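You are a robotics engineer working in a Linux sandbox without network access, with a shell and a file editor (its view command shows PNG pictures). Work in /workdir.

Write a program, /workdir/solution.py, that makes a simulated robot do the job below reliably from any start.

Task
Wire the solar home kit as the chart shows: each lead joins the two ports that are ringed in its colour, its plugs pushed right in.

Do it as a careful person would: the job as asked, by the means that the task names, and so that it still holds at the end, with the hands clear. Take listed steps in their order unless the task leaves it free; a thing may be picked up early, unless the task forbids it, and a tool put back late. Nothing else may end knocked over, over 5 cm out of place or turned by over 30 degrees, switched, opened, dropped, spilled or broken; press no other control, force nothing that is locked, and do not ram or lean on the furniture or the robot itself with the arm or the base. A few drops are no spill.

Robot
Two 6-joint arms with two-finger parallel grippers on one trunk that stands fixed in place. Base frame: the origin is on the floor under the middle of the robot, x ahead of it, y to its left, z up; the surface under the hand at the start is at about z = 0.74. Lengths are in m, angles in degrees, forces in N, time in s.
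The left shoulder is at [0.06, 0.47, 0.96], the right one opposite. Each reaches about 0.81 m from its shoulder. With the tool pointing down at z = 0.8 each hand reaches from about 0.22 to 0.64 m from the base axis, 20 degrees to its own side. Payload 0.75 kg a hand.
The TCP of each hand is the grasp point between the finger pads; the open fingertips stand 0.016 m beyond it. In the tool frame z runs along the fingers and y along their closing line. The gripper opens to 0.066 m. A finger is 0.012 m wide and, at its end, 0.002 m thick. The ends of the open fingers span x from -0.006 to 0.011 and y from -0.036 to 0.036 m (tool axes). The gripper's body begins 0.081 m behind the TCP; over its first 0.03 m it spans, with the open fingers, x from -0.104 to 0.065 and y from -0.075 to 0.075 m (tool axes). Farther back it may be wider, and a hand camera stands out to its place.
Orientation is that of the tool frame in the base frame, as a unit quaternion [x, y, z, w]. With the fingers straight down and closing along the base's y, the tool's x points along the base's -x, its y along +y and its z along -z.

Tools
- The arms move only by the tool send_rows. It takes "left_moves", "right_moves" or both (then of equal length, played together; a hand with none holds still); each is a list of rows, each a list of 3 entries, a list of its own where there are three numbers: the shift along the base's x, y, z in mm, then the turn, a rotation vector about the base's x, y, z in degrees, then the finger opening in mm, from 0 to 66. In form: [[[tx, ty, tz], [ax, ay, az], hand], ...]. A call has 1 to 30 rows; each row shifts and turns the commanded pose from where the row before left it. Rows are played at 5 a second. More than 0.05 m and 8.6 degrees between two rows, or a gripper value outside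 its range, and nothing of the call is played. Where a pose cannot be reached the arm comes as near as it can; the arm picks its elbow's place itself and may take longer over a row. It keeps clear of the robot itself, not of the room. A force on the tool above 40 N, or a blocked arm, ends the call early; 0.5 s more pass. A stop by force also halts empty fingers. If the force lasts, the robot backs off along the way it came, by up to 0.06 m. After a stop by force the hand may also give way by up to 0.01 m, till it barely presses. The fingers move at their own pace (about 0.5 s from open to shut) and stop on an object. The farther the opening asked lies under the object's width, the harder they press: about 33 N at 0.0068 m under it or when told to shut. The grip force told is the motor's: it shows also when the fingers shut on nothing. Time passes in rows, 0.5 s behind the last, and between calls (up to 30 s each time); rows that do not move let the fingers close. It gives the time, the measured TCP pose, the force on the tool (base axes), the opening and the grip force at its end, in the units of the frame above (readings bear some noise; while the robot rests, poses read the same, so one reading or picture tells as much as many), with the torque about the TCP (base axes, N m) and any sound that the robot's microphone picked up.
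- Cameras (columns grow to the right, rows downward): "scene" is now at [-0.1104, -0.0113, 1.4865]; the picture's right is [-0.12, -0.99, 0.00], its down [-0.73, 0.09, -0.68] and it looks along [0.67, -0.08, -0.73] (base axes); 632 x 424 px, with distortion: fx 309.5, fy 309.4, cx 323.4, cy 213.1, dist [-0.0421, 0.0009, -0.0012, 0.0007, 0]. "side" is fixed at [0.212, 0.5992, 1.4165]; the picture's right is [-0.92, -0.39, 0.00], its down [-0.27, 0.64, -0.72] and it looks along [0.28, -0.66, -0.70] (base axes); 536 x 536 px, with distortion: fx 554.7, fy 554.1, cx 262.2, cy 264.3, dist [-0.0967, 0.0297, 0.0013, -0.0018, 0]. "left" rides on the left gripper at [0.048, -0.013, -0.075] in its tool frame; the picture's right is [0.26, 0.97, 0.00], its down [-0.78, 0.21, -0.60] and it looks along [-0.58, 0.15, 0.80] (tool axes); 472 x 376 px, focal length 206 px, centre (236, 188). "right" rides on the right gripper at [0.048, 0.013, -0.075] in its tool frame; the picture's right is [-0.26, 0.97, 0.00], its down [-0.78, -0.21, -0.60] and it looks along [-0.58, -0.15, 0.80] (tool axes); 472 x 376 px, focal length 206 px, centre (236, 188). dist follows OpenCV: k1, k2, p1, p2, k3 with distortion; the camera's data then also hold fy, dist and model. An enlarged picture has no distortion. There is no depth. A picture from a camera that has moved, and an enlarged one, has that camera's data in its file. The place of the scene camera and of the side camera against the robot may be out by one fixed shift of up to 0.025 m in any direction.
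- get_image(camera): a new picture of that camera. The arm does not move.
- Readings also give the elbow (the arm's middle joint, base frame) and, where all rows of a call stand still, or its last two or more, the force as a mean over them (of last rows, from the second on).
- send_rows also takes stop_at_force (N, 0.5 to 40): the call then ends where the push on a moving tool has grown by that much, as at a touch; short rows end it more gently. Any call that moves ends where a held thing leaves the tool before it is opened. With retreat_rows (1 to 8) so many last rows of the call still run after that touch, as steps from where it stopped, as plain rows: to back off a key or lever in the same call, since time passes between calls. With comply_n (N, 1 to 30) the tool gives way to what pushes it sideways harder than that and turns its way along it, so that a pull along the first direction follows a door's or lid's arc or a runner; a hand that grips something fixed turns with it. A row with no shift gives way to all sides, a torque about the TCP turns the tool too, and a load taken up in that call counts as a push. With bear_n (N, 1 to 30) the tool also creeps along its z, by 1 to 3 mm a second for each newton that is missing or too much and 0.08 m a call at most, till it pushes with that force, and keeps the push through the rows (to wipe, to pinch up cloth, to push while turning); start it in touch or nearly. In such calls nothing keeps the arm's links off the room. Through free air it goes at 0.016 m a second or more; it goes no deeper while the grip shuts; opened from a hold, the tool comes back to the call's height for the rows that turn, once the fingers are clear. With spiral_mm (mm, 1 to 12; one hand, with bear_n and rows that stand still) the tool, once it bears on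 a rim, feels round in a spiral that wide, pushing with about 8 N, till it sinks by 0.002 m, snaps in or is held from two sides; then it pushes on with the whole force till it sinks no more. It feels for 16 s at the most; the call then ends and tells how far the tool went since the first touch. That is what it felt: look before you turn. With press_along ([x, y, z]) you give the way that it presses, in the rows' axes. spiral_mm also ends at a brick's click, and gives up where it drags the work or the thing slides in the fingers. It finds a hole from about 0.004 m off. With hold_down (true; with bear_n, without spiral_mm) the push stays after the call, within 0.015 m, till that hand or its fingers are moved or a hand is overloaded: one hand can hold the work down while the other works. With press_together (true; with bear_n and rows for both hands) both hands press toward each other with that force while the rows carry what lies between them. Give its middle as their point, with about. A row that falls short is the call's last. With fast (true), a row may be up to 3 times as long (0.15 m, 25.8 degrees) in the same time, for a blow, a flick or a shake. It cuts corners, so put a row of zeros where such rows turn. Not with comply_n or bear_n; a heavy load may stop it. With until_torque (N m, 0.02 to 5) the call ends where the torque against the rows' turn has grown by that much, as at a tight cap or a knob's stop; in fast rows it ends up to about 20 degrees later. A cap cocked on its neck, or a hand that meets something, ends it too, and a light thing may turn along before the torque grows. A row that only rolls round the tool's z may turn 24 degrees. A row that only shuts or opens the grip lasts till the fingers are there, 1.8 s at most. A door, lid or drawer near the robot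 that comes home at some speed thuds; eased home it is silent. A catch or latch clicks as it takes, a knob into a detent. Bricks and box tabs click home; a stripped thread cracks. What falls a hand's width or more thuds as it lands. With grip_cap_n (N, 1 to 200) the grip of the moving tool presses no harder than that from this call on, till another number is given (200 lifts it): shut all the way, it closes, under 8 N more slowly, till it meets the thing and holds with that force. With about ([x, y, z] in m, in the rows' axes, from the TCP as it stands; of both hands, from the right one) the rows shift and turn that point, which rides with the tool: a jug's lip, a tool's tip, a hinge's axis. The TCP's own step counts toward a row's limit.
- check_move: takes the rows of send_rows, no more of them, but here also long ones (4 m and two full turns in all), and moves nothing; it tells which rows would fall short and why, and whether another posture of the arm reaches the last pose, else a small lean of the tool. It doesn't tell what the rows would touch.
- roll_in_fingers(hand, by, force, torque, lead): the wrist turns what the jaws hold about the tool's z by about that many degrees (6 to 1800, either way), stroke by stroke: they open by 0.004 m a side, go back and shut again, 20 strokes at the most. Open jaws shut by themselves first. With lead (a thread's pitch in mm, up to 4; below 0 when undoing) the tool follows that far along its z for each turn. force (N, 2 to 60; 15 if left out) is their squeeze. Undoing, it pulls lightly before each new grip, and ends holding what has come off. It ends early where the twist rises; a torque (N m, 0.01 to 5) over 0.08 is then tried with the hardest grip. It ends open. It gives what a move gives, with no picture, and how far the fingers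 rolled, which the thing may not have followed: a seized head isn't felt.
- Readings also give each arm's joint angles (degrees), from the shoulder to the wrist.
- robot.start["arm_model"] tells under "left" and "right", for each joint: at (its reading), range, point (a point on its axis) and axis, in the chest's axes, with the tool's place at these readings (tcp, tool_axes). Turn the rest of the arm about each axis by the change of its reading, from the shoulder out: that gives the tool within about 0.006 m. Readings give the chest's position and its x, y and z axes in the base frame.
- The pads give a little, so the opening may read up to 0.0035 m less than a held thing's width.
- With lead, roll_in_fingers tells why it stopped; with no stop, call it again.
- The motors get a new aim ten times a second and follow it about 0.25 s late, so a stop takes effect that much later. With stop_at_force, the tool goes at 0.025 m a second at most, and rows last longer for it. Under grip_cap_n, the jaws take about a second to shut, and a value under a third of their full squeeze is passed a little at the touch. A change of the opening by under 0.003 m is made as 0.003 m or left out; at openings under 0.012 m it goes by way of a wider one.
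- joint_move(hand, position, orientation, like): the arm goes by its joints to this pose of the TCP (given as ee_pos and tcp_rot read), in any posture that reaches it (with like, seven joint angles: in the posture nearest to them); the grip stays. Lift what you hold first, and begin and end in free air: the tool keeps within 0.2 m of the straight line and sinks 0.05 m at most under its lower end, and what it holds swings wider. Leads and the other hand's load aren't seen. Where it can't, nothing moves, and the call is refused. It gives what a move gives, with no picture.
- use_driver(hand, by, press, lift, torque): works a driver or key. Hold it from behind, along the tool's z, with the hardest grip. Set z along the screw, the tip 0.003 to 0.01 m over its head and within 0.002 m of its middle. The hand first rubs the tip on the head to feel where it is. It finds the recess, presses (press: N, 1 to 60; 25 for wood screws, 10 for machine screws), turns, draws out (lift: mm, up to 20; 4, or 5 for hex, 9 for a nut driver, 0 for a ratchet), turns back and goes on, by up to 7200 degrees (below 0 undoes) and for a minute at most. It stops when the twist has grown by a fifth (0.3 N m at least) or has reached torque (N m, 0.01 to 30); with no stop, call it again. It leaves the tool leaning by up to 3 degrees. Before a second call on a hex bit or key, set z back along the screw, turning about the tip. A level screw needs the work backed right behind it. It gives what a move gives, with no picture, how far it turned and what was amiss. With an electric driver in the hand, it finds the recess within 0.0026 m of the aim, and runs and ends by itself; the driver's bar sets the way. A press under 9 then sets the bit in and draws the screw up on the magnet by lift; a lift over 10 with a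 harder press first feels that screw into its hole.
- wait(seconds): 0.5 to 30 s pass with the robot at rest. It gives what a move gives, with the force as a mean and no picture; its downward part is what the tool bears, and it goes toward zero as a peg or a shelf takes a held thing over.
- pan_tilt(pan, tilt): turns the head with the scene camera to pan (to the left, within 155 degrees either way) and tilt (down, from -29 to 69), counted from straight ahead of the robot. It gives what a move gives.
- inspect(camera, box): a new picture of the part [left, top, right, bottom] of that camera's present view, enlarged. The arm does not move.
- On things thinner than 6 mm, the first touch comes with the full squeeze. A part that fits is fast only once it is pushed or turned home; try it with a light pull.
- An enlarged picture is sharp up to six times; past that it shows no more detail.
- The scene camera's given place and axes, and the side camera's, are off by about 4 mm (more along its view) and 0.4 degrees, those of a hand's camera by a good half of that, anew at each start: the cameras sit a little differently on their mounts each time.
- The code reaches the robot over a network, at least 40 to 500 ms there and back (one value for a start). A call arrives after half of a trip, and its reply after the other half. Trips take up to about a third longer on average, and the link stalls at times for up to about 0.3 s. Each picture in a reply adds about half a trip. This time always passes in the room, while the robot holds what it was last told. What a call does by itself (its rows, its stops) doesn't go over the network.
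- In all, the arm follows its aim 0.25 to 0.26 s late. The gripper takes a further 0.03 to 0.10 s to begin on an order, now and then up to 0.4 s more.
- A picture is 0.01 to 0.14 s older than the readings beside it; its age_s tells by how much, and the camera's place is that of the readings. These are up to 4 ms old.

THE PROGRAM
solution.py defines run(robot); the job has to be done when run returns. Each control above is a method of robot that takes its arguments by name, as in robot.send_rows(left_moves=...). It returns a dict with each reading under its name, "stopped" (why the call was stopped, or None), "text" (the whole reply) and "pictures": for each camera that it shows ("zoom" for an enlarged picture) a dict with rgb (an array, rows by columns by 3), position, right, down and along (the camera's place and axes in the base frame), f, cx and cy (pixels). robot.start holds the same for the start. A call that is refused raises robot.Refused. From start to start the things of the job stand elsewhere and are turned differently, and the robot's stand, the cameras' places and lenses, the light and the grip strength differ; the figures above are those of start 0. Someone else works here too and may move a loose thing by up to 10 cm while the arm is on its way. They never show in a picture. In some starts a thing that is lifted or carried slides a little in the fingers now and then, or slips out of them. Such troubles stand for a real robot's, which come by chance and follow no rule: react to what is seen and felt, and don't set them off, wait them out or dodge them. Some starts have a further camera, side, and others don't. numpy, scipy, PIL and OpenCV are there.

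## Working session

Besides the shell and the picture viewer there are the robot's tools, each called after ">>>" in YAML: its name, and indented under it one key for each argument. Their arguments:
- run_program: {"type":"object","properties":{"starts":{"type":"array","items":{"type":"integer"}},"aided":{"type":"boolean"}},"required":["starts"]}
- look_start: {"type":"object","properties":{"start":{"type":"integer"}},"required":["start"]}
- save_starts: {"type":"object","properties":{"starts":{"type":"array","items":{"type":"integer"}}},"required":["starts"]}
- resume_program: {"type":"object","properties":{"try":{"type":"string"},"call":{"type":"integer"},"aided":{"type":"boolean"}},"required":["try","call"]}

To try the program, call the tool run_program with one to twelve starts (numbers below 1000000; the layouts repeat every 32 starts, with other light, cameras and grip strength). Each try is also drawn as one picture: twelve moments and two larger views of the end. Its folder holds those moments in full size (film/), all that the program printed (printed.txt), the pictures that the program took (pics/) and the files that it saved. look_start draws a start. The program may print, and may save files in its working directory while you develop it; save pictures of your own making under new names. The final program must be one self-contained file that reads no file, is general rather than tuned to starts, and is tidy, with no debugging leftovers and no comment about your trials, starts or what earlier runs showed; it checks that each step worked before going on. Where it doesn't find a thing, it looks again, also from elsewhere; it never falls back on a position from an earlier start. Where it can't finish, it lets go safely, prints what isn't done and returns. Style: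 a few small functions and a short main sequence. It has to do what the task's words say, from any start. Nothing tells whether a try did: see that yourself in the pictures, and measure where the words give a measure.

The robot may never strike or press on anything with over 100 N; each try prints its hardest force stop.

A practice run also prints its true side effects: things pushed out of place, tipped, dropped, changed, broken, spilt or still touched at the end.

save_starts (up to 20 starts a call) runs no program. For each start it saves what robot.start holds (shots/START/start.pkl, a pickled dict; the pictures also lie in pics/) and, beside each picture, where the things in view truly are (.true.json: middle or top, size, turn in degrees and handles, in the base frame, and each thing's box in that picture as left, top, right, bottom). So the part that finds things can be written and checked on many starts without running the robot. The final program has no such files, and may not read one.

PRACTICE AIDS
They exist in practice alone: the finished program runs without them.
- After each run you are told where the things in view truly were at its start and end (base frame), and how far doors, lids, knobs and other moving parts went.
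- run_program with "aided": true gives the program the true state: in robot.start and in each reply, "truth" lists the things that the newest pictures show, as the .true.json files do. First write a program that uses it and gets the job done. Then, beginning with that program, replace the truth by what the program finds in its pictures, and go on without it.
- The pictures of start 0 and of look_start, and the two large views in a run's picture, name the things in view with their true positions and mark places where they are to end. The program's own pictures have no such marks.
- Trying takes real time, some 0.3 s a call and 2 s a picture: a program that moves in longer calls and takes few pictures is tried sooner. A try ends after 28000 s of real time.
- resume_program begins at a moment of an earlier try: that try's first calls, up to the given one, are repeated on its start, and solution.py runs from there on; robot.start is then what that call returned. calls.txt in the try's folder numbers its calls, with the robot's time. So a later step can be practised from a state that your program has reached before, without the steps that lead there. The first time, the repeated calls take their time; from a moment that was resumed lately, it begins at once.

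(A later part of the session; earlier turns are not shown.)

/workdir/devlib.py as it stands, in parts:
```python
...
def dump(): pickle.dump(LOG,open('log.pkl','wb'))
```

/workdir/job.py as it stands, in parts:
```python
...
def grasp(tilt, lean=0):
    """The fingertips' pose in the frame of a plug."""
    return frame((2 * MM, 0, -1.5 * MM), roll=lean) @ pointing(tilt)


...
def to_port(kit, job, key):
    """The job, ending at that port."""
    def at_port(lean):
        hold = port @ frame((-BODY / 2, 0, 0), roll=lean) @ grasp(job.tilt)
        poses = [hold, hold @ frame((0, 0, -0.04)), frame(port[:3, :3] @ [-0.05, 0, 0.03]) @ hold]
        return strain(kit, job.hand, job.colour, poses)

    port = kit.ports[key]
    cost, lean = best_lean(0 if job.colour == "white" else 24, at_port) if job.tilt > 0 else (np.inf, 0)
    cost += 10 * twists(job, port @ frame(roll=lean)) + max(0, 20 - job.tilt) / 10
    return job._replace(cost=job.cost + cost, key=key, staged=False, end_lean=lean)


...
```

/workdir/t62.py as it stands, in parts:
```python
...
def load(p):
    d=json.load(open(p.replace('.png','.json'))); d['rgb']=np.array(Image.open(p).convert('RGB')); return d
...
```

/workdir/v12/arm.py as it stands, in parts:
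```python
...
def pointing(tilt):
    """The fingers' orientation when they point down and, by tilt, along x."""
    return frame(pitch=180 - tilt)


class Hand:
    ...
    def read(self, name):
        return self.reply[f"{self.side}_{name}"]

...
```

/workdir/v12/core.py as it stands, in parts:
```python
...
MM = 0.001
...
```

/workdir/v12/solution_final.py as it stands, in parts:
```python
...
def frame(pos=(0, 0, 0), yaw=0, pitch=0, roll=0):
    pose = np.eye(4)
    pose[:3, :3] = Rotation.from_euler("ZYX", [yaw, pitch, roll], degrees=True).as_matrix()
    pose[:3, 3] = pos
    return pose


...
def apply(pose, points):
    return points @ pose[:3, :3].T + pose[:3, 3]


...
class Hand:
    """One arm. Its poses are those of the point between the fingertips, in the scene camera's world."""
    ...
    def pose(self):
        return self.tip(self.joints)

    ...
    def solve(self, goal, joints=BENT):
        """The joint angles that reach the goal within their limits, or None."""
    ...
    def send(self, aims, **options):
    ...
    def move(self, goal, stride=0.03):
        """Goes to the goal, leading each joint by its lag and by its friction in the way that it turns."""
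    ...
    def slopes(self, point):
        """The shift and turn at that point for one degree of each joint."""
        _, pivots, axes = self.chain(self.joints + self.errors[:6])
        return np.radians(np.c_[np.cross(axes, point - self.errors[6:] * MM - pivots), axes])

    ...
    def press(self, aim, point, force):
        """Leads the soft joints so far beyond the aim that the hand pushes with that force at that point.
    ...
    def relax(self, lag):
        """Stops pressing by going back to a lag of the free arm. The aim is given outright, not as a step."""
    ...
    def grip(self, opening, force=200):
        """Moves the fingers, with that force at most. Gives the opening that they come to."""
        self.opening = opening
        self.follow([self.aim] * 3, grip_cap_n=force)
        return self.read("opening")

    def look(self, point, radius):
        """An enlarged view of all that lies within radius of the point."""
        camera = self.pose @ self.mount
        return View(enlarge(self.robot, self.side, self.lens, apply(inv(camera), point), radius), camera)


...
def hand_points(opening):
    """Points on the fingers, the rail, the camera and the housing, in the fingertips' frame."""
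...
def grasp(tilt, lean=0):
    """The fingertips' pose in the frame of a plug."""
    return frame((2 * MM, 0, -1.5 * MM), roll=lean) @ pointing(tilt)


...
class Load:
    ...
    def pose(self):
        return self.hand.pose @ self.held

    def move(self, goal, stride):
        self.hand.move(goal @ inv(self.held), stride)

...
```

```bash
cd /workdir; python3 t62.py 058_start804 058_start809 && python3 -c "
import cv2,numpy as np
cv2.imwrite('v/a.png',np.vstack([cv2.imread('v/box_058_start804.png'),cv2.imread('v/box_058_start809.png')]))"; cat runs/058_start804/printed.txt; grep -n "get_image\|joint_move" runs/058_start804/calls.txt
```

```text
058_start804 21
54 y+1:  --  y-1:  --  r+1:  --  r-1:  --  b+1:  --  b-1:  --  g+1:  --  g-1:  --  w+1:  --  w-1:  -- 
88 y+1:  --  y-1:  --  r+1:  --  r-1:  --  b+1:  --  b-1:  --  g+1:  --  g-1:  --  w+1:  --  w-1:  -- 
145 y+1:  --  y-1:  --  r+1:  --  r-1:  --  b+1:  --  b-1:  --  g+1:  --  g-1:  --  w+1:  --  w-1:  0.7
170 y+1:  --  y-1:  --  r+1:  --  r-1:  --  b+1:  --  b-1:  --  g+1:  --  g-1:  --  w+1:  --  w-1:  0.2
199 y+1:  --  y-1:  --  r+1:  --  r-1:  --  b+1:  --  b-1:  --  g+1:  --  g-1:  --  w+1:  --  w-1:  0.8
252 y+1:  --  y-1:  --  r+1:  --  r-1:  --  b+1:  --  b-1:  --  g+1:  --  g-1:  --  w+1:  0.4 w-1:  0.8
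283 y+1:  --  y-1:  --  r+1:  --  r-1:  --  b+1:  --  b-1:  --  g+1:  --  g-1:  --  w+1:  0.5 w-1:  0.8
332 y+1:  --  y-1:  --  r+1:  --  r-1:  --  b+1:  --  b-1:  0.8 g+1:  --  g-1:  --  w+1:  0.4 w-1:  0.5
406 y+1:  --  y-1:  --  r+1:  --  r-1:  --  b+1:  0.0 b-1:  0.7 g+1:  --  g-1:  --  w+1:  0.4 w-1:  0.2
436 y+1:  --  y-1:  --  r+1:  --  r-1:  --  b+1: -0.0 b-1:  0.8 g+1:  --  g-1:  --  w+1:  0.4 w-1:  0.2
465 y+1:  --  y-1:  --  r+1:  --  r-1:  --  b+1: -0.0 b-1:  0.8 g+1:  --  g-1:  --  w+1:  0.4 w-1:  0.8
514 y+1:  --  y-1:  --  r+1:  --  r-1:  --  b+1: -0.1 b-1:  0.7 g+1:  --  g-1:  0.0 w+1:  0.4 w-1:  0.8
568 y+1:  --  y-1:  --  r+1:  --  r-1:  --  b+1: -0.2 b-1:  0.8 g+1: -5.2 g-1:  0.1 w+1:  0.4 w-1:  0.5
616 y+1:  --  y-1:  --  r+1:  --  r-1:  --  b+1: -0.2 b-1:  0.7 g+1:  1.0 g-1:  0.1 w+1:  0.4 w-1:  0.5
645 y+1:  --  y-1:  --  r+1:  --  r-1:  --  b+1: -0.2 b-1:  0.7 g+1:  0.9 g-1:  0.1 w+1:  0.4 w-1:  0.8
694 y+1:  --  y-1:  0.9 r+1:  --  r-1:  --  b+1: -0.3 b-1:  0.7 g+1:  0.9 g-1:  0.2 w+1:  0.4 w-1:  0.8
743 y+1:  --  y-1:  0.9 r+1:  --  r-1:  --  b+1: -0.2 b-1:  0.7 g+1:  0.9 g-1:  0.2 w+1:  0.4 w-1:  0.2
795 y+1:  0.9 y-1:  0.8 r+1:  --  r-1:  --  b+1: -0.3 b-1:  0.7 g+1:  0.9 g-1:  0.2 w+1:  0.4 w-1:  0.8
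843 y+1:  0.9 y-1:  0.8 r+1:  --  r-1:  0.8 b+1: -0.4 b-1:  0.7 g+1:  1.0 g-1:  0.2 w+1:  0.4 w-1:  0.7
893 y+1:  0.8 y-1:  0.9 r+1:  0.9 r-1:  0.7 b+1: -0.4 b-1:  0.7 g+1:  0.9 g-1:  0.3 w+1:  0.4 w-1:  0.5
058_start809 18
55 y+1:  --  y-1:  --  r+1:  --  r-1:  --  b+1:  --  b-1:  --  g+1:  --  g-1:  --  w+1:  --  w-1:  -- 
120 y+1:  --  y-1:  --  r+1:  --  r-1:  --  b+1:  --  b-1:  --  g+1:  --  g-1:  --  w+1:  --  w-1:  -- 
151 y+1:  --  y-1:  --  r+1:  --  r-1:  --  b+1:  --  b-1:  --  g+1:  --  g-1:  --  w+1:  --  w-1:  -- 
203 y+1:  --  y-1:  --  r+1:  --  r-1:  --  b+1:  --  b-1:  --  g+1:  --  g-1:  --  w+1:  --  w-1:  0.2
261 y+1:  --  y-1:  --  r+1:  --  r-1:  --  b+1:  --  b-1:  --  g+1:  --  g-1:  --  w+1:  0.7 w-1:  0.2
292 y+1:  --  y-1:  --  r+1:  --  r-1:  --  b+1:  --  b-1:  --  g+1:  --  g-1:  --  w+1:  0.7 w-1:  0.2
343 y+1:  --  y-1:  --  r+1:  --  r-1:  --  b+1:  --  b-1:  0.8 g+1:  --  g-1:  --  w+1:  0.6 w-1:  0.2
396 y+1:  --  y-1:  --  r+1:  --  r-1:  --  b+1:  0.8 b-1:  0.7 g+1:  --  g-1:  --  w+1:  0.6 w-1:  0.2
444 y+1:  --  y-1:  --  r+1:  --  r-1:  --  b+1:  0.8 b-1:  0.7 g+1:  --  g-1:  1.1 w+1:  0.6 w-1:  0.2
492 y+1:  --  y-1:  --  r+1:  --  r-1:  --  b+1:  0.7 b-1:  0.7 g+1:  1.0 g-1:  1.0 w+1:  0.5 w-1:  0.2
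521 y+1:  --  y-1:  --  r+1:  --  r-1:  --  b+1:  0.7 b-1:  0.7 g+1:  1.0 g-1:  1.0 w+1:  0.6 w-1:  0.2
571 y+1:  --  y-1:  0.5 r+1:  --  r-1:  --  b+1:  0.7 b-1:  0.7 g+1:  1.0 g-1:  1.0 w+1:  0.6 w-1:  0.2
620 y+1:  0.9 y-1:  0.5 r+1:  --  r-1:  --  b+1:  0.7 b-1:  0.7 g+1:  1.0 g-1:  1.0 w+1:  0.6 w-1:  0.2
650 y+1:  0.9 y-1:  0.5 r+1:  --  r-1:  --  b+1:  0.7 b-1:  0.7 g+1:  0.9 g-1:  0.2 w+1:  0.5 w-1:  0.2
678 y+1:  0.9 y-1:  0.4 r+1:  --  r-1:  --  b+1:  0.6 b-1:  0.7 g+1:  0.9 g-1:  0.2 w+1: -0.4 w-1:  0.2
727 y+1:  0.9 y-1:  0.4 r+1:  --  r-1:  0.4 b+1:  0.6 b-1:  0.7 g+1:  0.9 g-1:  0.2 w+1:  0.6 w-1:  0.2
783 y+1:  0.7 y-1:  0.4 r+1:  0.9 r-1:  0.4 b+1:  0.6 b-1:  0.7 g+1:  0.9 g-1:  0.2 w+1:  0.5 w-1:  0.2
something keeps the fingers off the plug
the yellow plug does not line up with its port
4:4 9.7 s get_image
44:44 74.1 s get_image
72:72 124.2 s get_image
116:116 186.5 s joint_move
122:122 198.7 s get_image
139:139 222.6 s joint_move
145:145 234.3 s get_image
171:171 286.4 s get_image
214:214 346.5 s joint_move
220:220 358.7 s get_image
249:249 418.6 s get_image
290:290 477.2 s joint_move
296:296 489.3 s get_image
337:337 546.0 s joint_move
361:361 572.3 s joint_move
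367:367 584.0 s get_image
396:396 636.2 s get_image
424:424 687.1 s get_image
466:466 748.2 s joint_move
472:472 760.5 s get_image
518:518 826.9 s joint_move
525:525 839.6 s get_image
566:566 894.0 s joint_move
572:572 905.9 s get_image
600:600 955.6 s get_image
642:642 1013.8 s joint_move
648:648 1024.9 s get_image
696:696 1095.1 s get_image
741:741 1151.9 s joint_move
747:747 1163.1 s get_image
788:788 1217.6 s joint_move
794:794 1229.2 s get_image
837:837 1286.3 s joint_move
843:843 1297.5 s get_image
```

View /workdir/v/a.png

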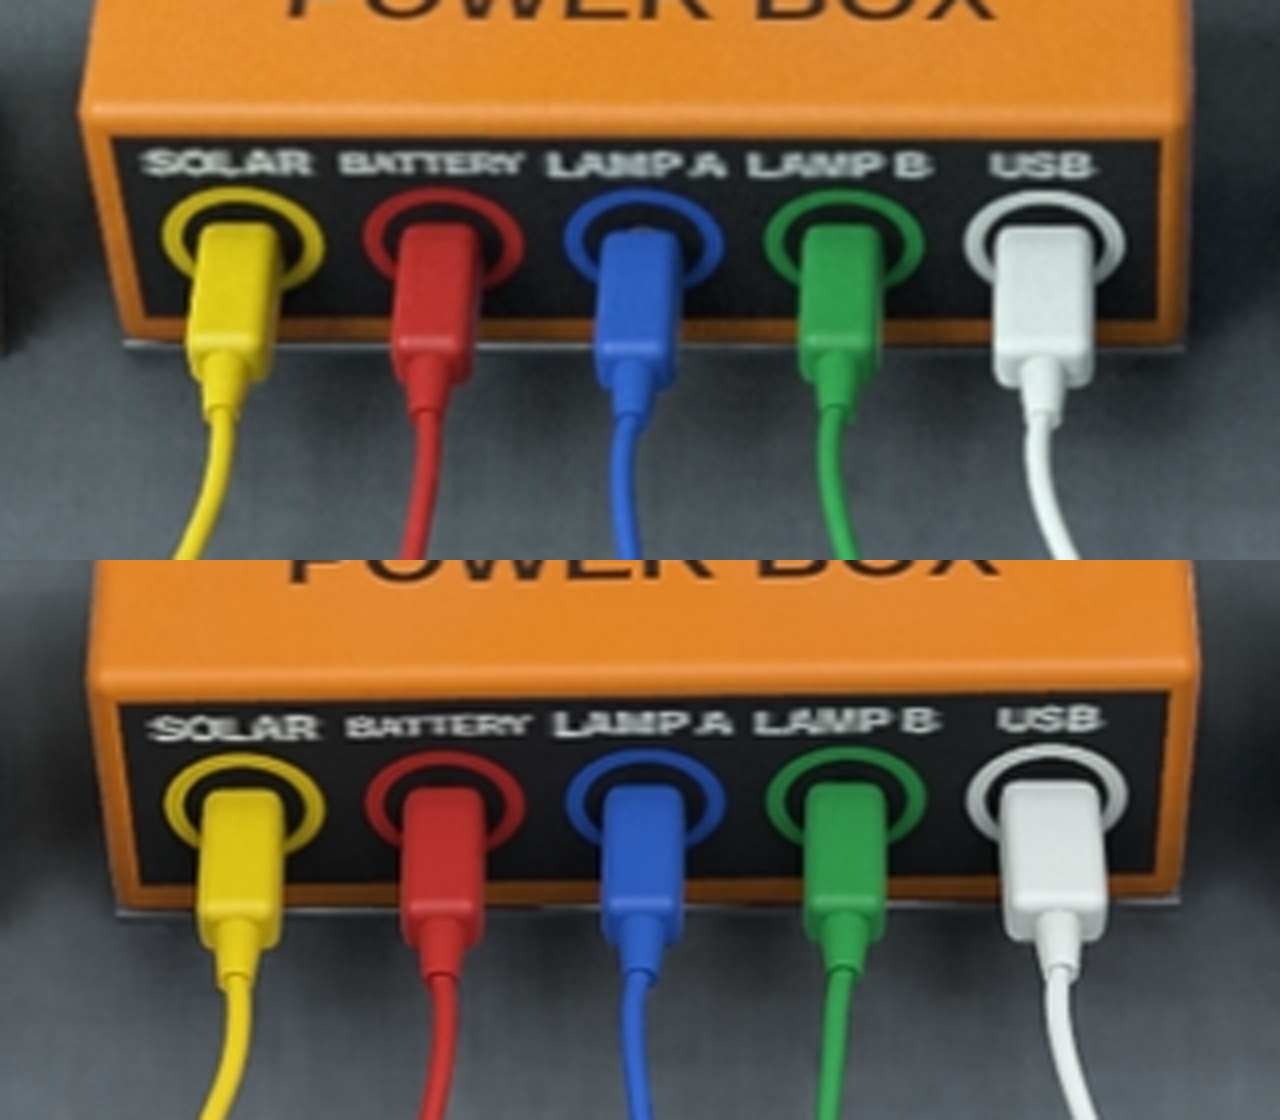

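```bash
cd /workdir && sed -n 326,368p runs/058_start804/calls.txt | tr '\n' ';'; cat > solution.py <<'EOF'
def run(robot):
    r = robot.start
    p = robot.get_image(camera="scene")
    print([(x.get("centre"), x.get("yaw"), x.get("tilt")) for x in p.get("truth", []) if "blue plug" in str(x.get("name"))])
    for s in ("left", "right"):
        print(s, r.get(s + "_ee_pos"), r.get(s + "_contact_force"), r.get(s + "_opening"))
    print(r.get("stopped"), "snap" in r["text"])
EOF
```

```text
326 533.0 s inspect;327 534.6 s send_rows;328 535.0 s inspect;329 536.7 s send_rows;330 537.1 s inspect;331 538.7 s send_rows;332 539.1 s inspect;333 540.7 s send_rows;334 542.1 s send_rows;335 543.5 s send_rows;336 544.8 s send_rows;337 546.0 s joint_move;338 546.3 s inspect;339 548.2 s send_rows;340 548.5 s inspect;341 550.1 s send_rows;342 550.5 s inspect;343 552.0 s send_rows;344 552.4 s inspect;345 554.0 s send_rows;346 554.4 s inspect;347 556.0 s send_rows;348 556.4 s inspect;349 557.9 s send_rows;350 558.3 s inspect;351 560.0 s send_rows;352 560.4 s inspect;353 561.9 s send_rows;354 563.2 s send_rows;355 564.6 s send_rows;356 565.9 s send_rows;357 567.2 s send_rows;358 568.6 s send_rows;359 569.8 s send_rows;360 571.1 s send_rows;361 572.3 s joint_move;362 574.0 s send_rows;363 575.5 s send_rows;364 577.3 s send_rows;365 578.9 s send_rows;366 583.6 s send_rows;367 584.0 s get_image;368 584.6 s inspect;
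```

>>> resume_program:
  try: "058_start804"
  call: 360
  aided: true

```text
start 804: the program ran to its end; ended at 572 s after 1 calls; force stops 0; side effects: hk blue lead a is still touched; picture: runs/059_start804/film.png
truly, at the start (base frame, m): yellow test lead middle [0.378, 0.102, 0.743]; yellow plug middle [0.381, 0.272, 0.746], turned -1.0 degrees; yellow plug middle [0.374, -0.069, 0.746], turned 179.0 degrees; red test lead middle [0.323, 0.116, 0.743]; red plug middle [0.315, 0.286, 0.746], turned 3.0 degrees; red plug middle [0.331, -0.055, 0.746], turned -177.0 degrees; blue test lead middle [0.415, -0.055, 0.743]; blue plug middle [0.423, 0.116, 0.746], turned -3.0 degrees; blue plug middle [0.407, -0.225, 0.746], turned 177.0 degrees; green test lead middle [0.356, -0.014, 0.743]; green plug middle [0.359, 0.156, 0.746], turned -1.0 degrees; green plug middle [0.352, -0.185, 0.746], turned 179.0 degrees; white test lead middle [0.455, 0.092, 0.743]; white plug middle [0.453, 0.262, 0.746], turned 1.0 degrees; white plug middle [0.456, -0.079, 0.746], turned -179.0 degrees; wiring chart middle [0.675, 0.005, 0.904], turned -91.0 degrees
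truly, at the end (base frame, m): yellow test lead middle [0.379, 0.093, 0.743]; yellow plug middle [0.376, 0.261, 0.746], turned -16.0 degrees; yellow plug middle [0.354, -0.065, 0.746], turned 148.0 degrees; red test lead middle [0.323, 0.116, 0.743]; red plug middle [0.315, 0.286, 0.746], turned 3.0 degrees; red plug middle [0.331, -0.055, 0.746], turned -177.0 degrees; blue test lead middle [0.395, 0.004, 0.763]; blue plug middle [0.486, 0.067, 0.773], turned -90.0 degrees; blue plug middle [0.483, -0.066, 0.772], turned -96.0 degrees; green test lead middle [0.348, -0.014, 0.743]; green plug middle [0.359, 0.156, 0.746], turned -1.0 degrees; green plug middle [0.348, -0.183, 0.746], turned -166.0 degrees; white test lead middle [0.382, -0.083, 0.761]; white plug middle [0.488, 0.001, 0.772], turned -90.0 degrees; white plug middle [0.425, -0.207, 0.772], turned -128.0 degrees; wiring chart middle [0.675, 0.005, 0.904], turned -91.0 degrees
[([0.486, 0.067, 0.773], -90.0, 88), ([0.483, -0.066, 0.772], -96.0, 90)]
left [0.4914, 0.0614, 0.786] [-33.9, 16.9, -2.9] 0.0121
right [0.2271, -0.5161, 1.024] [0.8, 1.0, 0.4] 0.0251
None False
```

```bash
cd /workdir && cat > solution.py <<'EOF'
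import numpy as np, pickle, importlib.util, glob
from numpy.linalg import inv, norm
spec=importlib.util.spec_from_file_location('sol','/workdir/v12/solution_final.py'); S=importlib.util.module_from_spec(spec); spec.loader.exec_module(S)
SIDE, COL, LAY = "left", "blue", 4
def show(tag, robot, r):
    p = robot.get_image(camera="scene")
    t = [(x.get("centre"), x.get("tilt")) for x in p.get("truth", []) if COL + " plug" in str(x.get("name"))]
    print(tag, t[0], r.get(SIDE + "_ee_pos"), r.get(SIDE + "_contact_force"), r.get("stopped"), "snap" in r["text"])
def run(robot):
    now = robot.start
    show("start", robot, now)
    class R: start = pickle.load(open(f'/workdir/shots/{LAY}/start.pkl','rb'))
    hand = S.Hand(R, SIDE); hand.robot, hand.reply, hand.opening = robot, now, 0
    hand.relax(np.array([0, -0.3, -0.6, 0, 0, 0.]))
    show("relaxed", robot, hand.reply)
    v = hand.look(hand.pose[:3, 3] + [0.01, 0, 0], 0.036)
    pickle.dump((v.rgb, v.f, v.centre, v.pose, hand.pose), open("before.pkl", "wb"))
    p0 = hand.pose
    lead = hand.aim - hand.joints
    for force in range(3, 27, 3):
        d = hand.pose[0, 3] - p0[0, 3]
        here, ahead = [hand.solve(S.frame((d + s, 0, 0)) @ p0, hand.joints) for s in (0, 0.0005)]
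        lead += 0.6 * (here - hand.joints)
        going = hand.press(ahead + lead, hand.pose[:3, 3] + [0.022, 0, 0], np.array([force, 0, 0.]))
        show(force, robot, hand.reply)
        if not going: break
    hand.relax(np.array([0, -0.3, -0.6, 0, 0, 0.]))
    show("relaxed", robot, hand.reply)
    v = hand.look(hand.pose[:3, 3] + [0.01, 0, 0], 0.036)
    pickle.dump((v.rgb, v.f, v.centre, v.pose, hand.pose), open("after.pkl", "wb"))
EOF
```

```text
(no output)
```

>>> resume_program:
  try: "058_start804"
  call: 360
  aided: true

```text
start 804: the program ran to its end; ended at 592 s after 23 calls; force stops 0; side effects: hk blue lead a is still touched; picture: runs/060_start804/film.png
truly, at the start (base frame, m): yellow test lead middle [0.378, 0.102, 0.743]; yellow plug middle [0.381, 0.272, 0.746], turned -1.0 degrees; yellow plug middle [0.374, -0.069, 0.746], turned 179.0 degrees; red test lead middle [0.323, 0.116, 0.743]; red plug middle [0.315, 0.286, 0.746], turned 3.0 degrees; red plug middle [0.331, -0.055, 0.746], turned -177.0 degrees; blue test lead middle [0.415, -0.055, 0.743]; blue plug middle [0.423, 0.116, 0.746], turned -3.0 degrees; blue plug middle [0.407, -0.225, 0.746], turned 177.0 degrees; green test lead middle [0.356, -0.014, 0.743]; green plug middle [0.359, 0.156, 0.746], turned -1.0 degrees; green plug middle [0.352, -0.185, 0.746], turned 179.0 degrees; white test lead middle [0.455, 0.092, 0.743]; white plug middle [0.453, 0.262, 0.746], turned 1.0 degrees; white plug middle [0.456, -0.079, 0.746], turned -179.0 degrees; wiring chart middle [0.675, 0.005, 0.904], turned -91.0 degrees
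truly, at the end (base frame, m): yellow test lead middle [0.379, 0.093, 0.743]; yellow plug middle [0.376, 0.261, 0.746], turned -16.0 degrees; yellow plug middle [0.354, -0.065, 0.746], turned 148.0 degrees; red test lead middle [0.323, 0.116, 0.743]; red plug middle [0.315, 0.286, 0.746], turned 3.0 degrees; red plug middle [0.331, -0.055, 0.746], turned -177.0 degrees; blue test lead middle [0.395, 0.004, 0.763]; blue plug middle [0.486, 0.067, 0.773], turned -90.0 degrees; blue plug middle [0.483, -0.066, 0.772], turned -96.0 degrees; green test lead middle [0.348, -0.014, 0.743]; green plug middle [0.359, 0.156, 0.746], turned -1.0 degrees; green plug middle [0.348, -0.183, 0.746], turned -166.0 degrees; white test lead middle [0.382, -0.083, 0.761]; white plug middle [0.488, 0.001, 0.772], turned -90.0 degrees; white plug middle [0.425, -0.207, 0.772], turned -128.0 degrees; wiring chart middle [0.675, 0.005, 0.904], turned -91.0 degrees
start ([0.486, 0.067, 0.773], 88) [0.4914, 0.0614, 0.786] [-33.9, 16.9, -2.9] None False
relaxed ([0.486, 0.067, 0.773], 88) [0.4914, 0.0614, 0.7862] [-1.4, -0.7, 10.4] None False
3 ([0.486, 0.067, 0.773], 88) [0.4913, 0.0614, 0.7863] [-12.0, 10.4, 3.0] None False
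6 ([0.486, 0.067, 0.773], 88) [0.4914, 0.0613, 0.786] [-3.8, -4.9, 9.6] None False
9 ([0.486, 0.067, 0.772], 88) [0.4914, 0.0613, 0.7859] [-10.7, -0.2, 6.9] None False
12 ([0.486, 0.067, 0.773], 88) [0.4914, 0.0614, 0.7859] [-14.4, 1.5, 4.4] None False
15 ([0.486, 0.067, 0.773], 88) [0.4913, 0.0615, 0.786] [-23.1, 6.7, 2.6] None False
18 ([0.486, 0.067, 0.773], 88) [0.4913, 0.0615, 0.7859] [-22.4, 3.4, 3.8] None False
21 ([0.486, 0.067, 0.773], 88) [0.4916, 0.0613, 0.7857] [-20.0, -0.2, 10.4] None False
24 ([0.486, 0.067, 0.773], 88) [0.4916, 0.0613, 0.7858] [-30.6, 10.9, 1.8] None False
relaxed ([0.486, 0.067, 0.773], 88) [0.4914, 0.0613, 0.7863] [-9.1, 9.6, 5.2] None False
```

```bash
cd /workdir && ls runs/060_start804 && python3 -c "
import pickle,cv2,numpy as np,glob
a=pickle.load(open('runs/060_start804/before.pkl','rb'))[0][...,::-1]
ps=sorted(glob.glob('runs/058_start804/pics/*_zoom.png'),key=lambda p:int(p.split('/')[-1].split('_')[0]))
sel=[p for p in ps if 365<=int(p.split('/')[-1].split('_')[0])<=400]
print([p.split('/')[-1][:3] for p in sel])
ims=[cv2.imread(p) for p in (sel[-13],sel[-9],sel[-1])]+[a]
ims=[cv2.resize(i,(630,500)) for i in ims]
cv2.imwrite('v/a.png',np.vstack([np.hstack(ims[:2]),np.hstack(ims[2:])]))"
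```

```text
after.pkl
before.pkl
calls.txt
film
film.png
pics
printed.txt
solution.py
['365', '367', '369', '376', '378', '380', '382', '384', '386', '388', '390']Traceback (most recent call last):
  File "<string>", line 7, in <module>
    ims=[cv2.imread(p) for p in (sel[-13],sel[-9],sel[-1])]+[a]
                                 ~~~^^^^^
IndexError: list index out of range
```

View /workdir/v/a.png

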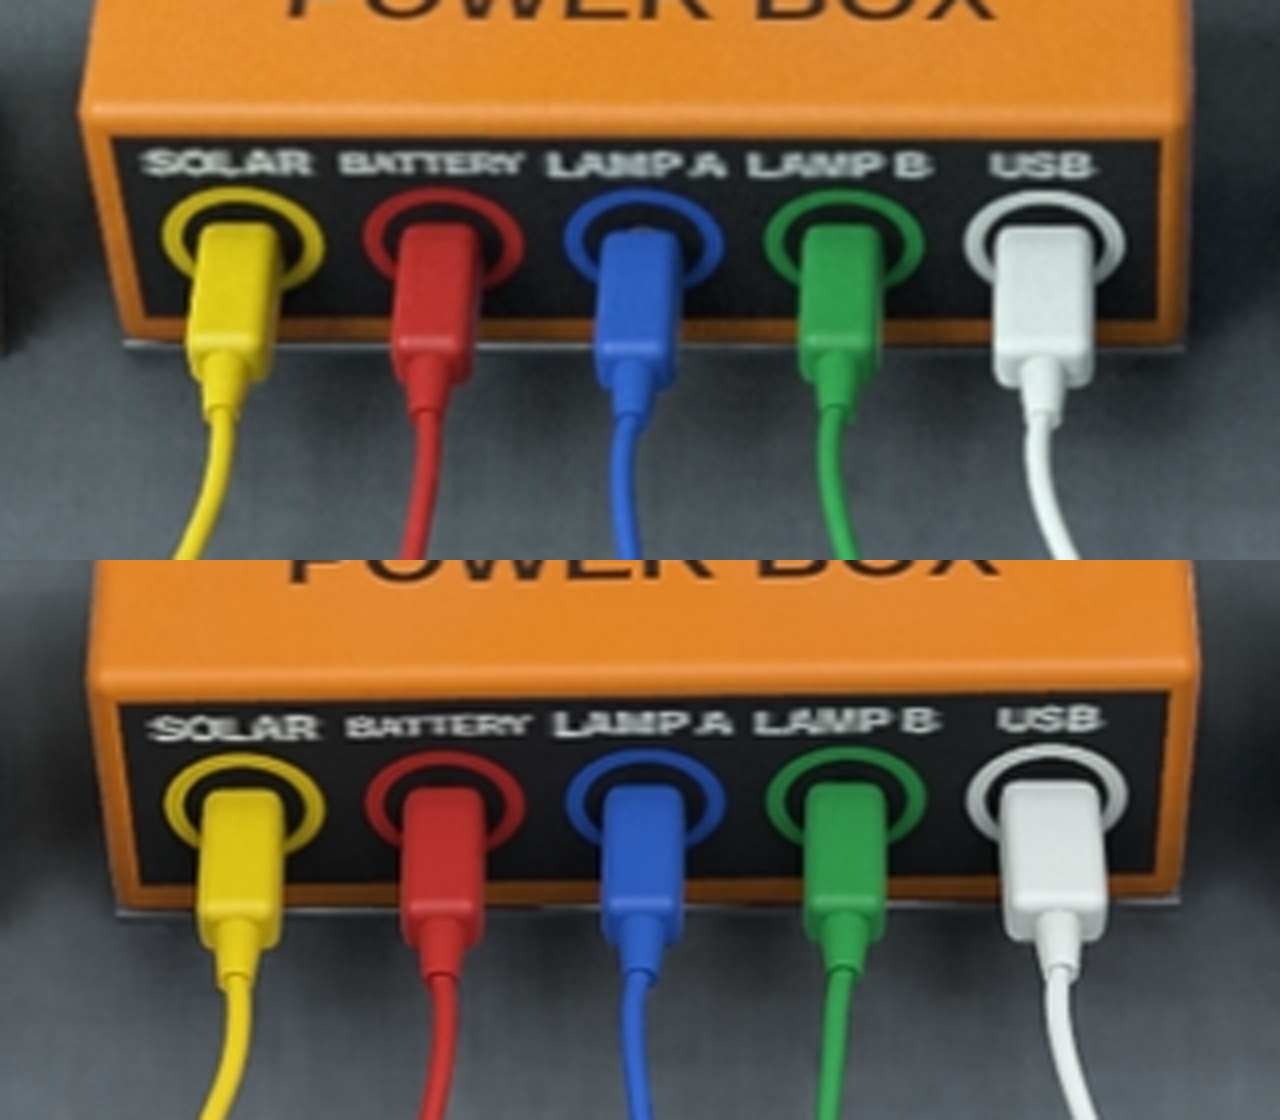

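```bash
cd /workdir && python3 -c "
import pickle,cv2,numpy as np,glob
a=pickle.load(open('runs/060_start804/before.pkl','rb'))[0][...,::-1]
ims=[cv2.imread('runs/058_start804/pics/%d_zoom.png'%n) for n in (369,376,390)]+[a]
ims=[cv2.resize(i,(630,500)) for i in ims]
cv2.imwrite('v/a.png',np.vstack([np.hstack(ims[:2]),np.hstack(ims[2:])]))"
```

```text
(no output)
```

View /workdir/v/a.png

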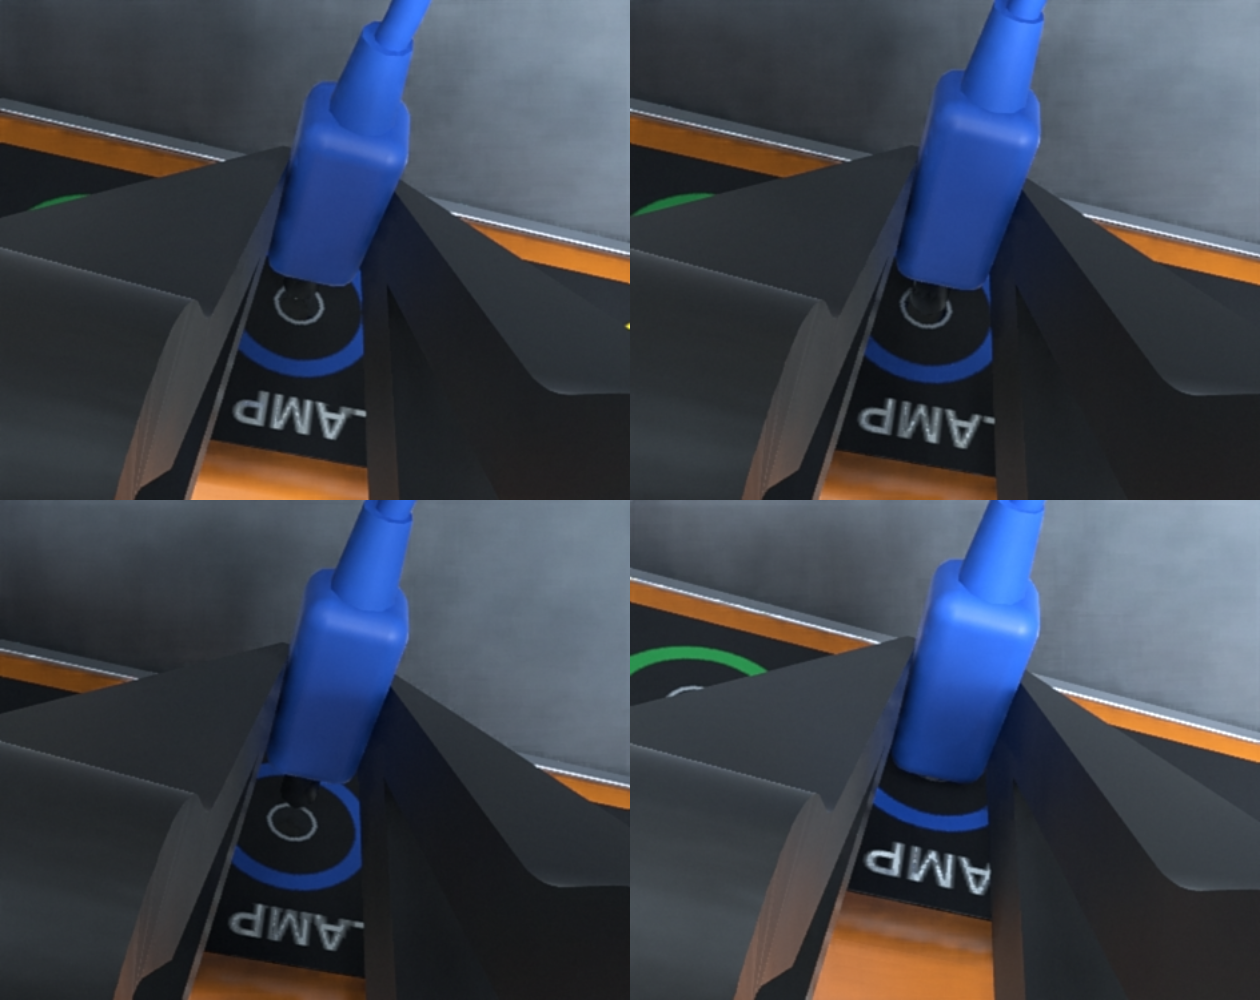

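```bash
cd /workdir && cat > t65.py <<'EOF'
import pickle,numpy as np,importlib.util,cv2
from numpy.linalg import inv,norm
spec=importlib.util.spec_from_file_location('sol','/workdir/v12/solution_final.py'); S=importlib.util.module_from_spec(spec); spec.loader.exec_module(S)
rgb,f,c,cam,hand=pickle.load(open('runs/060_start804/before.pkl','rb'))
z=hand[:3,2]; print('tool z',z.round(3),'tilt',np.degrees(np.arctan2(z[0],-z[2])),'lean',np.degrees(np.arcsin(z[1])),'tip',hand[:3,3])
for tilt in (10,20,30,40):
    for lean in (0,16,24):
        P=S.apply(S.frame((-S.BODY/2,0,0),roll=lean)@S.grasp(tilt),S.hand_points(12))[:42]
        low=P[P[:,2]<0.031]
        print(tilt,lean,'front of fingers below box top: x=%.1f'%(low[:,0].max()*1000))
EOF
python3 t65.py; grep -h "^JOB.* port" runs/05[0-3]*/dev.txt | awk '{print $4}' | sort | uniq -c
```

```text
tool z [ 0.221  0.031 -0.975] tilt 12.757339173163082 lean 1.7535798983070232 tip [0.49437131 0.06226178 0.77020123]
10 0 front of fingers below box top: x=-2.5
10 16 front of fingers below box top: x=-2.5
10 24 front of fingers below box top: x=-0.3
20 0 front of fingers below box top: x=-7.3
20 16 front of fingers below box top: x=-7.3
20 24 front of fingers below box top: x=-7.3
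30 0 front of fingers below box top: x=-7.7
30 16 front of fingers below box top: x=-7.7
30 24 front of fingers below box top: x=-7.7
40 0 front of fingers below box top: x=-8.2
40 16 front of fingers below box top: x=-8.2
40 24 front of fingers below box top: x=-8.2
     42 10
    276 20
     96 30
     17 40
```

```bash
cd /workdir && cat > t66.py <<'EOF'
import glob,re,sys,numpy as np,collections
rows=[]
for d in sorted(glob.glob('runs/05[0-3]*_start*')+glob.glob('runs/04[01456]*_start*')+glob.glob('runs/039*_start*')):
    try: L=open(d+'/dev.txt').read().splitlines()
    except: continue
    ins=[dict((k,float(x)) for k,x in re.findall(r'(\w-?1):(-?[\d.]+)',l)) for l in L if l.startswith('in ')]
    if not ins or len(ins[-1])<10: continue
    med=np.median(list(ins[-1].values()))
    prev={}; job=None; snap=None; pushed=False
    for l in L:
        if l.startswith('JOB'): job=l.split(); snap=None; pushed=False
        m=re.match(r'\s+push (\d+) \[(.*?)\] \[(.*?)\] (True|False)',l)
        if m:
            pushed=True; last=(int(m[1]),np.linalg.norm(eval('['+m[3]+']')))
            if m[4]=='True': snap=last
        if l.startswith('in'):
            v=dict((k,float(x)) for k,x in re.findall(r'(\w-?1):(-?[\d.]+)',l))
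            if job and job[5]=='port' and pushed:
                new=[k for k in v if k[0]==job[1][0] and (k not in prev or abs(v[k]-prev[k])>1.5)]
                if len(new)==1: rows.append((int(job[3]),new[0],v[new[0]]-med,v[new[0]],snap,last,d[5:]))
            prev=v; job=None
for white in (False,True):
  for t in (10,20,30,40):
    r=[x for x in rows if x[0]==t and (x[1][0]=='w')==white]
    s=[x for x in r if x[4]]
    if not s: continue
    a=np.array([x[2] for x in s])
    print('white' if white else 'round',t,len(s),'pct',np.percentile(a,[0,5,25,50,75]).round(2),'abs',np.percentile([x[3] for x in s],[0,5,25,50]).round(2),'unsnapped',[(x[1],round(x[2],1),x[6]) for x in r if not x[4]])
    print('     short',[(x[1],round(float(x[2]),1),x[4][0],x[6]) for x in s if x[2]<-0.65])
EOF
python3 t66.py
```

```text
round 10 64 pct [-0.4  0.   0.2  0.4  0.5] abs [0.3  0.52 0.7  0.9 ] unsnapped [('b-1', np.float64(-12.0), '039_start137'), ('b-1', np.float64(-5.7), '040_start187'), ('g-1', np.float64(-4.7), '044_start526'), ('g-1', np.float64(-6.0), '044_start533'), ('g-1', np.float64(-5.0), '046_start600'), ('g-1', np.float64(-5.1), '050_start664'), ('b-1', np.float64(-5.3), '051_start575')]
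     short []
round 20 509 pct [-1.05 -0.5  -0.15  0.05  0.25] abs [-0.5  0.   0.3  0.6] unsnapped [('b-1', np.float64(-3.5), '040_start163'), ('b-1', np.float64(-4.7), '040_start180'), ('g-1', np.float64(-0.8), '045_start534'), ('g1', np.float64(-6.0), '046_start569'), ('b-1', np.float64(-2.3), '051_start575'), ('y1', np.float64(-5.0), '051_start728'), ('g-1', np.float64(-5.4), '053_start785'), ('b-1', np.float64(-4.2), '053_start788')]
     short [('y1', -0.7, 18, '039_start137'), ('r1', -0.8, 21, '039_start150'), ('y1', -0.7, 18, '041_start248'), ('y-1', -0.7, 15, '044_start525'), ('r1', -0.7, 18, '044_start527'), ('y-1', -0.9, 15, '045_start534'), ('y1', -0.9, 18, '045_start541'), ('r1', -0.8, 15, '045_start542'), ('y1', -0.8, 21, '046_start569'), ('b-1', -0.7, 12, '050_start632'), ('y1', -1.1, 21, '051_start665')]
round 30 161 pct [-0.8  -0.6  -0.1   0.1   0.25] abs [-0.3 -0.2  0.3  0.7] unsnapped [('r-1', np.float64(-5.1), '040_start163'), ('b-1', np.float64(0.9), '044_start525'), ('r-1', np.float64(-5.8), '052_start771'), ('b-1', np.float64(-3.4), '053_start781'), ('b1', np.float64(-5.1), '053_start788')]
     short [('y1', -0.8, 18, '039_start135'), ('g1', -0.8, 12, '039_start138'), ('y-1', -0.8, 21, '039_start146'), ('b1', -0.8, 9, '046_start563'), ('r-1', -0.7, 21, '052_start778')]
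round 40 22 pct [-0.8  -0.29  0.06  0.15  0.29] abs [-0.5   0.22  0.6   0.7 ] unsnapped [('y-1', np.float64(-4.8), '040_start181')]
     short [('g-1', -0.8, 18, '053_start779')]
white 10 6 pct [-0.2  -0.2  -0.15  0.3   0.64] abs [0.3  0.32 0.43 0.85] unsnapped [('w-1', np.float64(-5.6), '045_start534'), ('w-1', np.float64(0.2), '053_start779'), ('w-1', np.float64(-6.0), '053_start781')]
     short []
white 20 117 pct [-1.8  -0.9  -0.35 -0.15  0.1 ] abs [-1.2 -0.5  0.1  0.4] unsnapped [('w-1', np.float64(-6.4), '039_start140'), ('w-1', np.float64(-6.0), '040_start163'), ('w1', np.float64(-0.8), '045_start536'), ('w1', np.float64(-1.0), '046_start568'), ('w-1', np.float64(-6.2), '052_start769'), ('w-1', np.float64(-6.0), '053_start785')]
     short [('w-1', -1.1, 24, '039_start136'), ('w-1', -0.7, 18, '039_start137'), ('w-1', -0.7, 18, '039_start144'), ('w1', -0.8, 15, '040_start163'), ('w-1', -1.3, 24, '040_start180'), ('w1', -0.8, 21, '040_start181'), ('w-1', -1.1, 18, '041_start216'), ('w-1', -0.9, 18, '045_start539'), ('w-1', -0.9, 18, '046_start568'), ('w1', -0.7, 24, '050_start627'), ('w1', -0.9, 15, '050_start654'), ('w-1', -0.8, 15, '052_start776'), ('w-1', -1.8, 18, '053_start788')]
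white 30 60 pct [-2.55 -1.76 -0.9  -0.4  -0.1 ] abs [-2.   -1.12 -0.3   0.15] unsnapped []
     short [('w1', -0.9, 15, '039_start133'), ('w1', -0.7, 21, '039_start137'), ('w-1', -0.9, 18, '039_start146'), ('w1', -1.6, 18, '044_start525'), ('w-1', -1.1, 18, '044_start528'), ('w1', -0.8, 18, '044_start529'), ('w-1', -1.7, 15, '044_start530'), ('w-1', -0.9, 18, '046_start563'), ('w-1', -1.4, 18, '046_start595'), ('w-1', -2.3, 15, '050_start622'), ('w-1', -0.9, 24, '050_start654'), ('w1', -0.7, 21, '050_start671'), ('w-1', -0.9, 12, '051_start558'), ('w1', -1.3, 18, '052_start768'), ('w1', -0.8, 24, '052_start773'), ('w1', -2.5, 15, '052_start777'), ('w1', -1.8, 15, '053_start781'), ('w1', -0.9, 12, '053_start783'), ('w-1', -2.1, 15, '053_start786'), ('w-1', -1.3, 24, '053_start787')]
white 40 5 pct [-0.05 -0.05 -0.05 -0.05  0.15] abs [0.5  0.52 0.6  0.7 ] unsnapped []
     short []
```

```bash
cd /workdir && cat > solution.py <<'EOF'
import numpy as np, pickle, importlib.util, glob
from numpy.linalg import inv, norm
spec=importlib.util.spec_from_file_location('sol','/workdir/v12/solution_final.py'); S=importlib.util.module_from_spec(spec); spec.loader.exec_module(S)
SIDE, COL, LAY = "left", "blue", 4
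def show(tag, robot, r):
    p = robot.get_image(camera="scene")
    t = [(x.get("centre"), x.get("tilt")) for x in p.get("truth", []) if COL + " plug" in str(x.get("name"))]
    print(tag, t[0], r.get(SIDE + "_ee_pos"), r.get(SIDE + "_contact_force"), r.get("stopped"), "snap" in r["text"])
def run(robot):
    now = robot.start
    class R: start = pickle.load(open(f'/workdir/shots/{LAY}/start.pkl','rb'))
    hand = S.Hand(R, SIDE); hand.robot, hand.reply, hand.opening = robot, now, 0
    hand.relax(np.array([0, -0.3, -0.6, 0, 0, 0.]))
    hand.grip(22)
    show("open", robot, hand.reply)
    hand.send([hand.aim + np.array([0.005, 0, 0]) @ inv(hand.slopes(hand.pose[:3, 3]))[:3]] * 2)
    show("open, forward 5 mm", robot, hand.reply)
    hand.relax(np.array([0, -0.3, -0.6, 0, 0, 0.]))
    hand.move(S.frame((-0.005, 0, 0)) @ hand.pose)
    hand.grip(0)
    show("regripped", robot, hand.reply)
    p0 = hand.pose
    lead = hand.aim - hand.joints
    for force in range(3, 24, 3):
        d = hand.pose[0, 3] - p0[0, 3]
        here, ahead = [hand.solve(S.frame((d + s, 0, 0)) @ p0, hand.joints) for s in (0, 0.0005)]
        lead += 0.6 * (here - hand.joints)
        going = hand.press(ahead + lead, hand.pose[:3, 3] + [0.022, 0, 0], np.array([force, 0, 0.]))
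        show(force, robot, hand.reply)
        if not going: break
EOF
```

```text
(no output)
```

>>> resume_program:
  try: "058_start804"
  call: 360
  aided: true

```text
start 804: the program ran to its end; ended at 595 s after 23 calls; force stops 0; side effects: hk blue lead a is still touched; picture: runs/061_start804/film.png
truly, at the start (base frame, m): yellow test lead middle [0.378, 0.102, 0.743]; yellow plug middle [0.381, 0.272, 0.746], turned -1.0 degrees; yellow plug middle [0.374, -0.069, 0.746], turned 179.0 degrees; red test lead middle [0.323, 0.116, 0.743]; red plug middle [0.315, 0.286, 0.746], turned 3.0 degrees; red plug middle [0.331, -0.055, 0.746], turned -177.0 degrees; blue test lead middle [0.415, -0.055, 0.743]; blue plug middle [0.423, 0.116, 0.746], turned -3.0 degrees; blue plug middle [0.407, -0.225, 0.746], turned 177.0 degrees; green test lead middle [0.356, -0.014, 0.743]; green plug middle [0.359, 0.156, 0.746], turned -1.0 degrees; green plug middle [0.352, -0.185, 0.746], turned 179.0 degrees; white test lead middle [0.455, 0.092, 0.743]; white plug middle [0.453, 0.262, 0.746], turned 1.0 degrees; white plug middle [0.456, -0.079, 0.746], turned -179.0 degrees; wiring chart middle [0.675, 0.005, 0.904], turned -91.0 degrees
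truly, at the end (base frame, m): yellow test lead middle [0.379, 0.093, 0.743]; yellow plug middle [0.376, 0.261, 0.746], turned -16.0 degrees; yellow plug middle [0.354, -0.065, 0.746], turned 148.0 degrees; red test lead middle [0.323, 0.116, 0.743]; red plug middle [0.315, 0.286, 0.746], turned 3.0 degrees; red plug middle [0.331, -0.055, 0.746], turned -177.0 degrees; blue test lead middle [0.396, 0.005, 0.764]; blue plug middle [0.488, 0.068, 0.773], turned -91.0 degrees; blue plug middle [0.483, -0.066, 0.772], turned -96.0 degrees; green test lead middle [0.348, -0.014, 0.743]; green plug middle [0.359, 0.156, 0.746], turned -1.0 degrees; green plug middle [0.348, -0.183, 0.746], turned -166.0 degrees; white test lead middle [0.382, -0.083, 0.761]; white plug middle [0.488, 0.001, 0.772], turned -90.0 degrees; white plug middle [0.425, -0.207, 0.772], turned -128.0 degrees; wiring chart middle [0.675, 0.005, 0.904], turned -91.0 degrees
open ([0.486, 0.067, 0.773], 88) [0.4902, 0.0625, 0.7835] [-7.6, 7.8, 1.0] None False
open, forward 5 mm ([0.486, 0.067, 0.773], 88) [0.4906, 0.0607, 0.783] [-12.0, 12.3, 3.1] None False
regripped ([0.486, 0.068, 0.773], 88) [0.4829, 0.0623, 0.7731] [4.8, -3.9, -1.0] None False
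3 ([0.486, 0.068, 0.773], 88) [0.4828, 0.0623, 0.7731] [1.5, -6.2, 0.1] None False
6 ([0.486, 0.068, 0.773], 88) [0.4829, 0.0623, 0.773] [-4.7, -2.3, -0.3] None False
9 ([0.486, 0.068, 0.773], 88) [0.483, 0.0623, 0.773] [-4.5, -5.0, 0.4] None False
12 ([0.487, 0.068, 0.773], 88) [0.483, 0.0625, 0.7732] [-14.5, 3.9, -4.5] None False
15 ([0.487, 0.068, 0.773], 87) [0.4832, 0.0624, 0.7732] [-15.1, 1.4, -3.2] None False
18 ([0.488, 0.068, 0.773], 87) [0.4841, 0.0623, 0.7732] [-21.3, 5.3, -4.9] None False
21 ([0.488, 0.068, 0.773], 86) [0.4842, 0.0622, 0.7734] [-26.7, 11.3, -6.4] None False
```

```bash
cd /workdir && python3 - <<'EOF'
s=open('job.py').read()
a='''    """The fingertips' pose in the frame of a plug."""
    return frame((2 * MM, 0, -1.5 * MM), roll=lean) @ pointing(tilt)'''
b='''    """The fingertips' pose in the frame of a plug. Upright fingers hold it farther back, to stay clear of the devices."""
    return frame(np.array([2 if abs(tilt) > 10 else -1.5, 0, -1.5]) * MM, roll=lean) @ pointing(tilt)'''
assert a in s; s=s.replace(a,b)
a='max(0, 20 - job.tilt) / 10'; assert a in s; s=s.replace(a,'max(0, 20 - job.tilt) / 6')
open('job.py','w').write(s)
EOF
./final.sh; python3 lint.py; diff solution.py v12/solution_final.py; mkdir -p v13 && cp core.py arm.py job.py v13/ && cp solution.py v13/solution_final.py
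```

```text
1270 solution.py
179:        warmth = np.log((r + 20) / (b + 20)) + np.clip((least - 190) / 150, 0, 0.2)
180:        return least / 120 if flat else 0.9 * np.log(least + 20) + 3 * np.minimum(warmth - np.median(warmth), 0.1)
182:        return -np.log(top + 20)
unused top ['run']
long plug_outline 27
undefined []
long lines []
768,769c768,769
<     """The fingertips' pose in the frame of a plug. Upright fingers hold it farther back, to stay clear of the devices."""
<     return frame(np.array([2 if abs(tilt) > 10 else -1.5, 0, -1.5]) * MM, roll=lean) @ pointing(tilt)
---
>     """The fingertips' pose in the frame of a plug."""
>     return frame((2 * MM, 0, -1.5 * MM), roll=lean) @ pointing(tilt)
848c848
<     cost += 10 * twists(job, port @ frame(roll=lean)) + max(0, 20 - job.tilt) / 6
---
>     cost += 10 * twists(job, port @ frame(roll=lean)) + max(0, 20 - job.tilt) / 10
```

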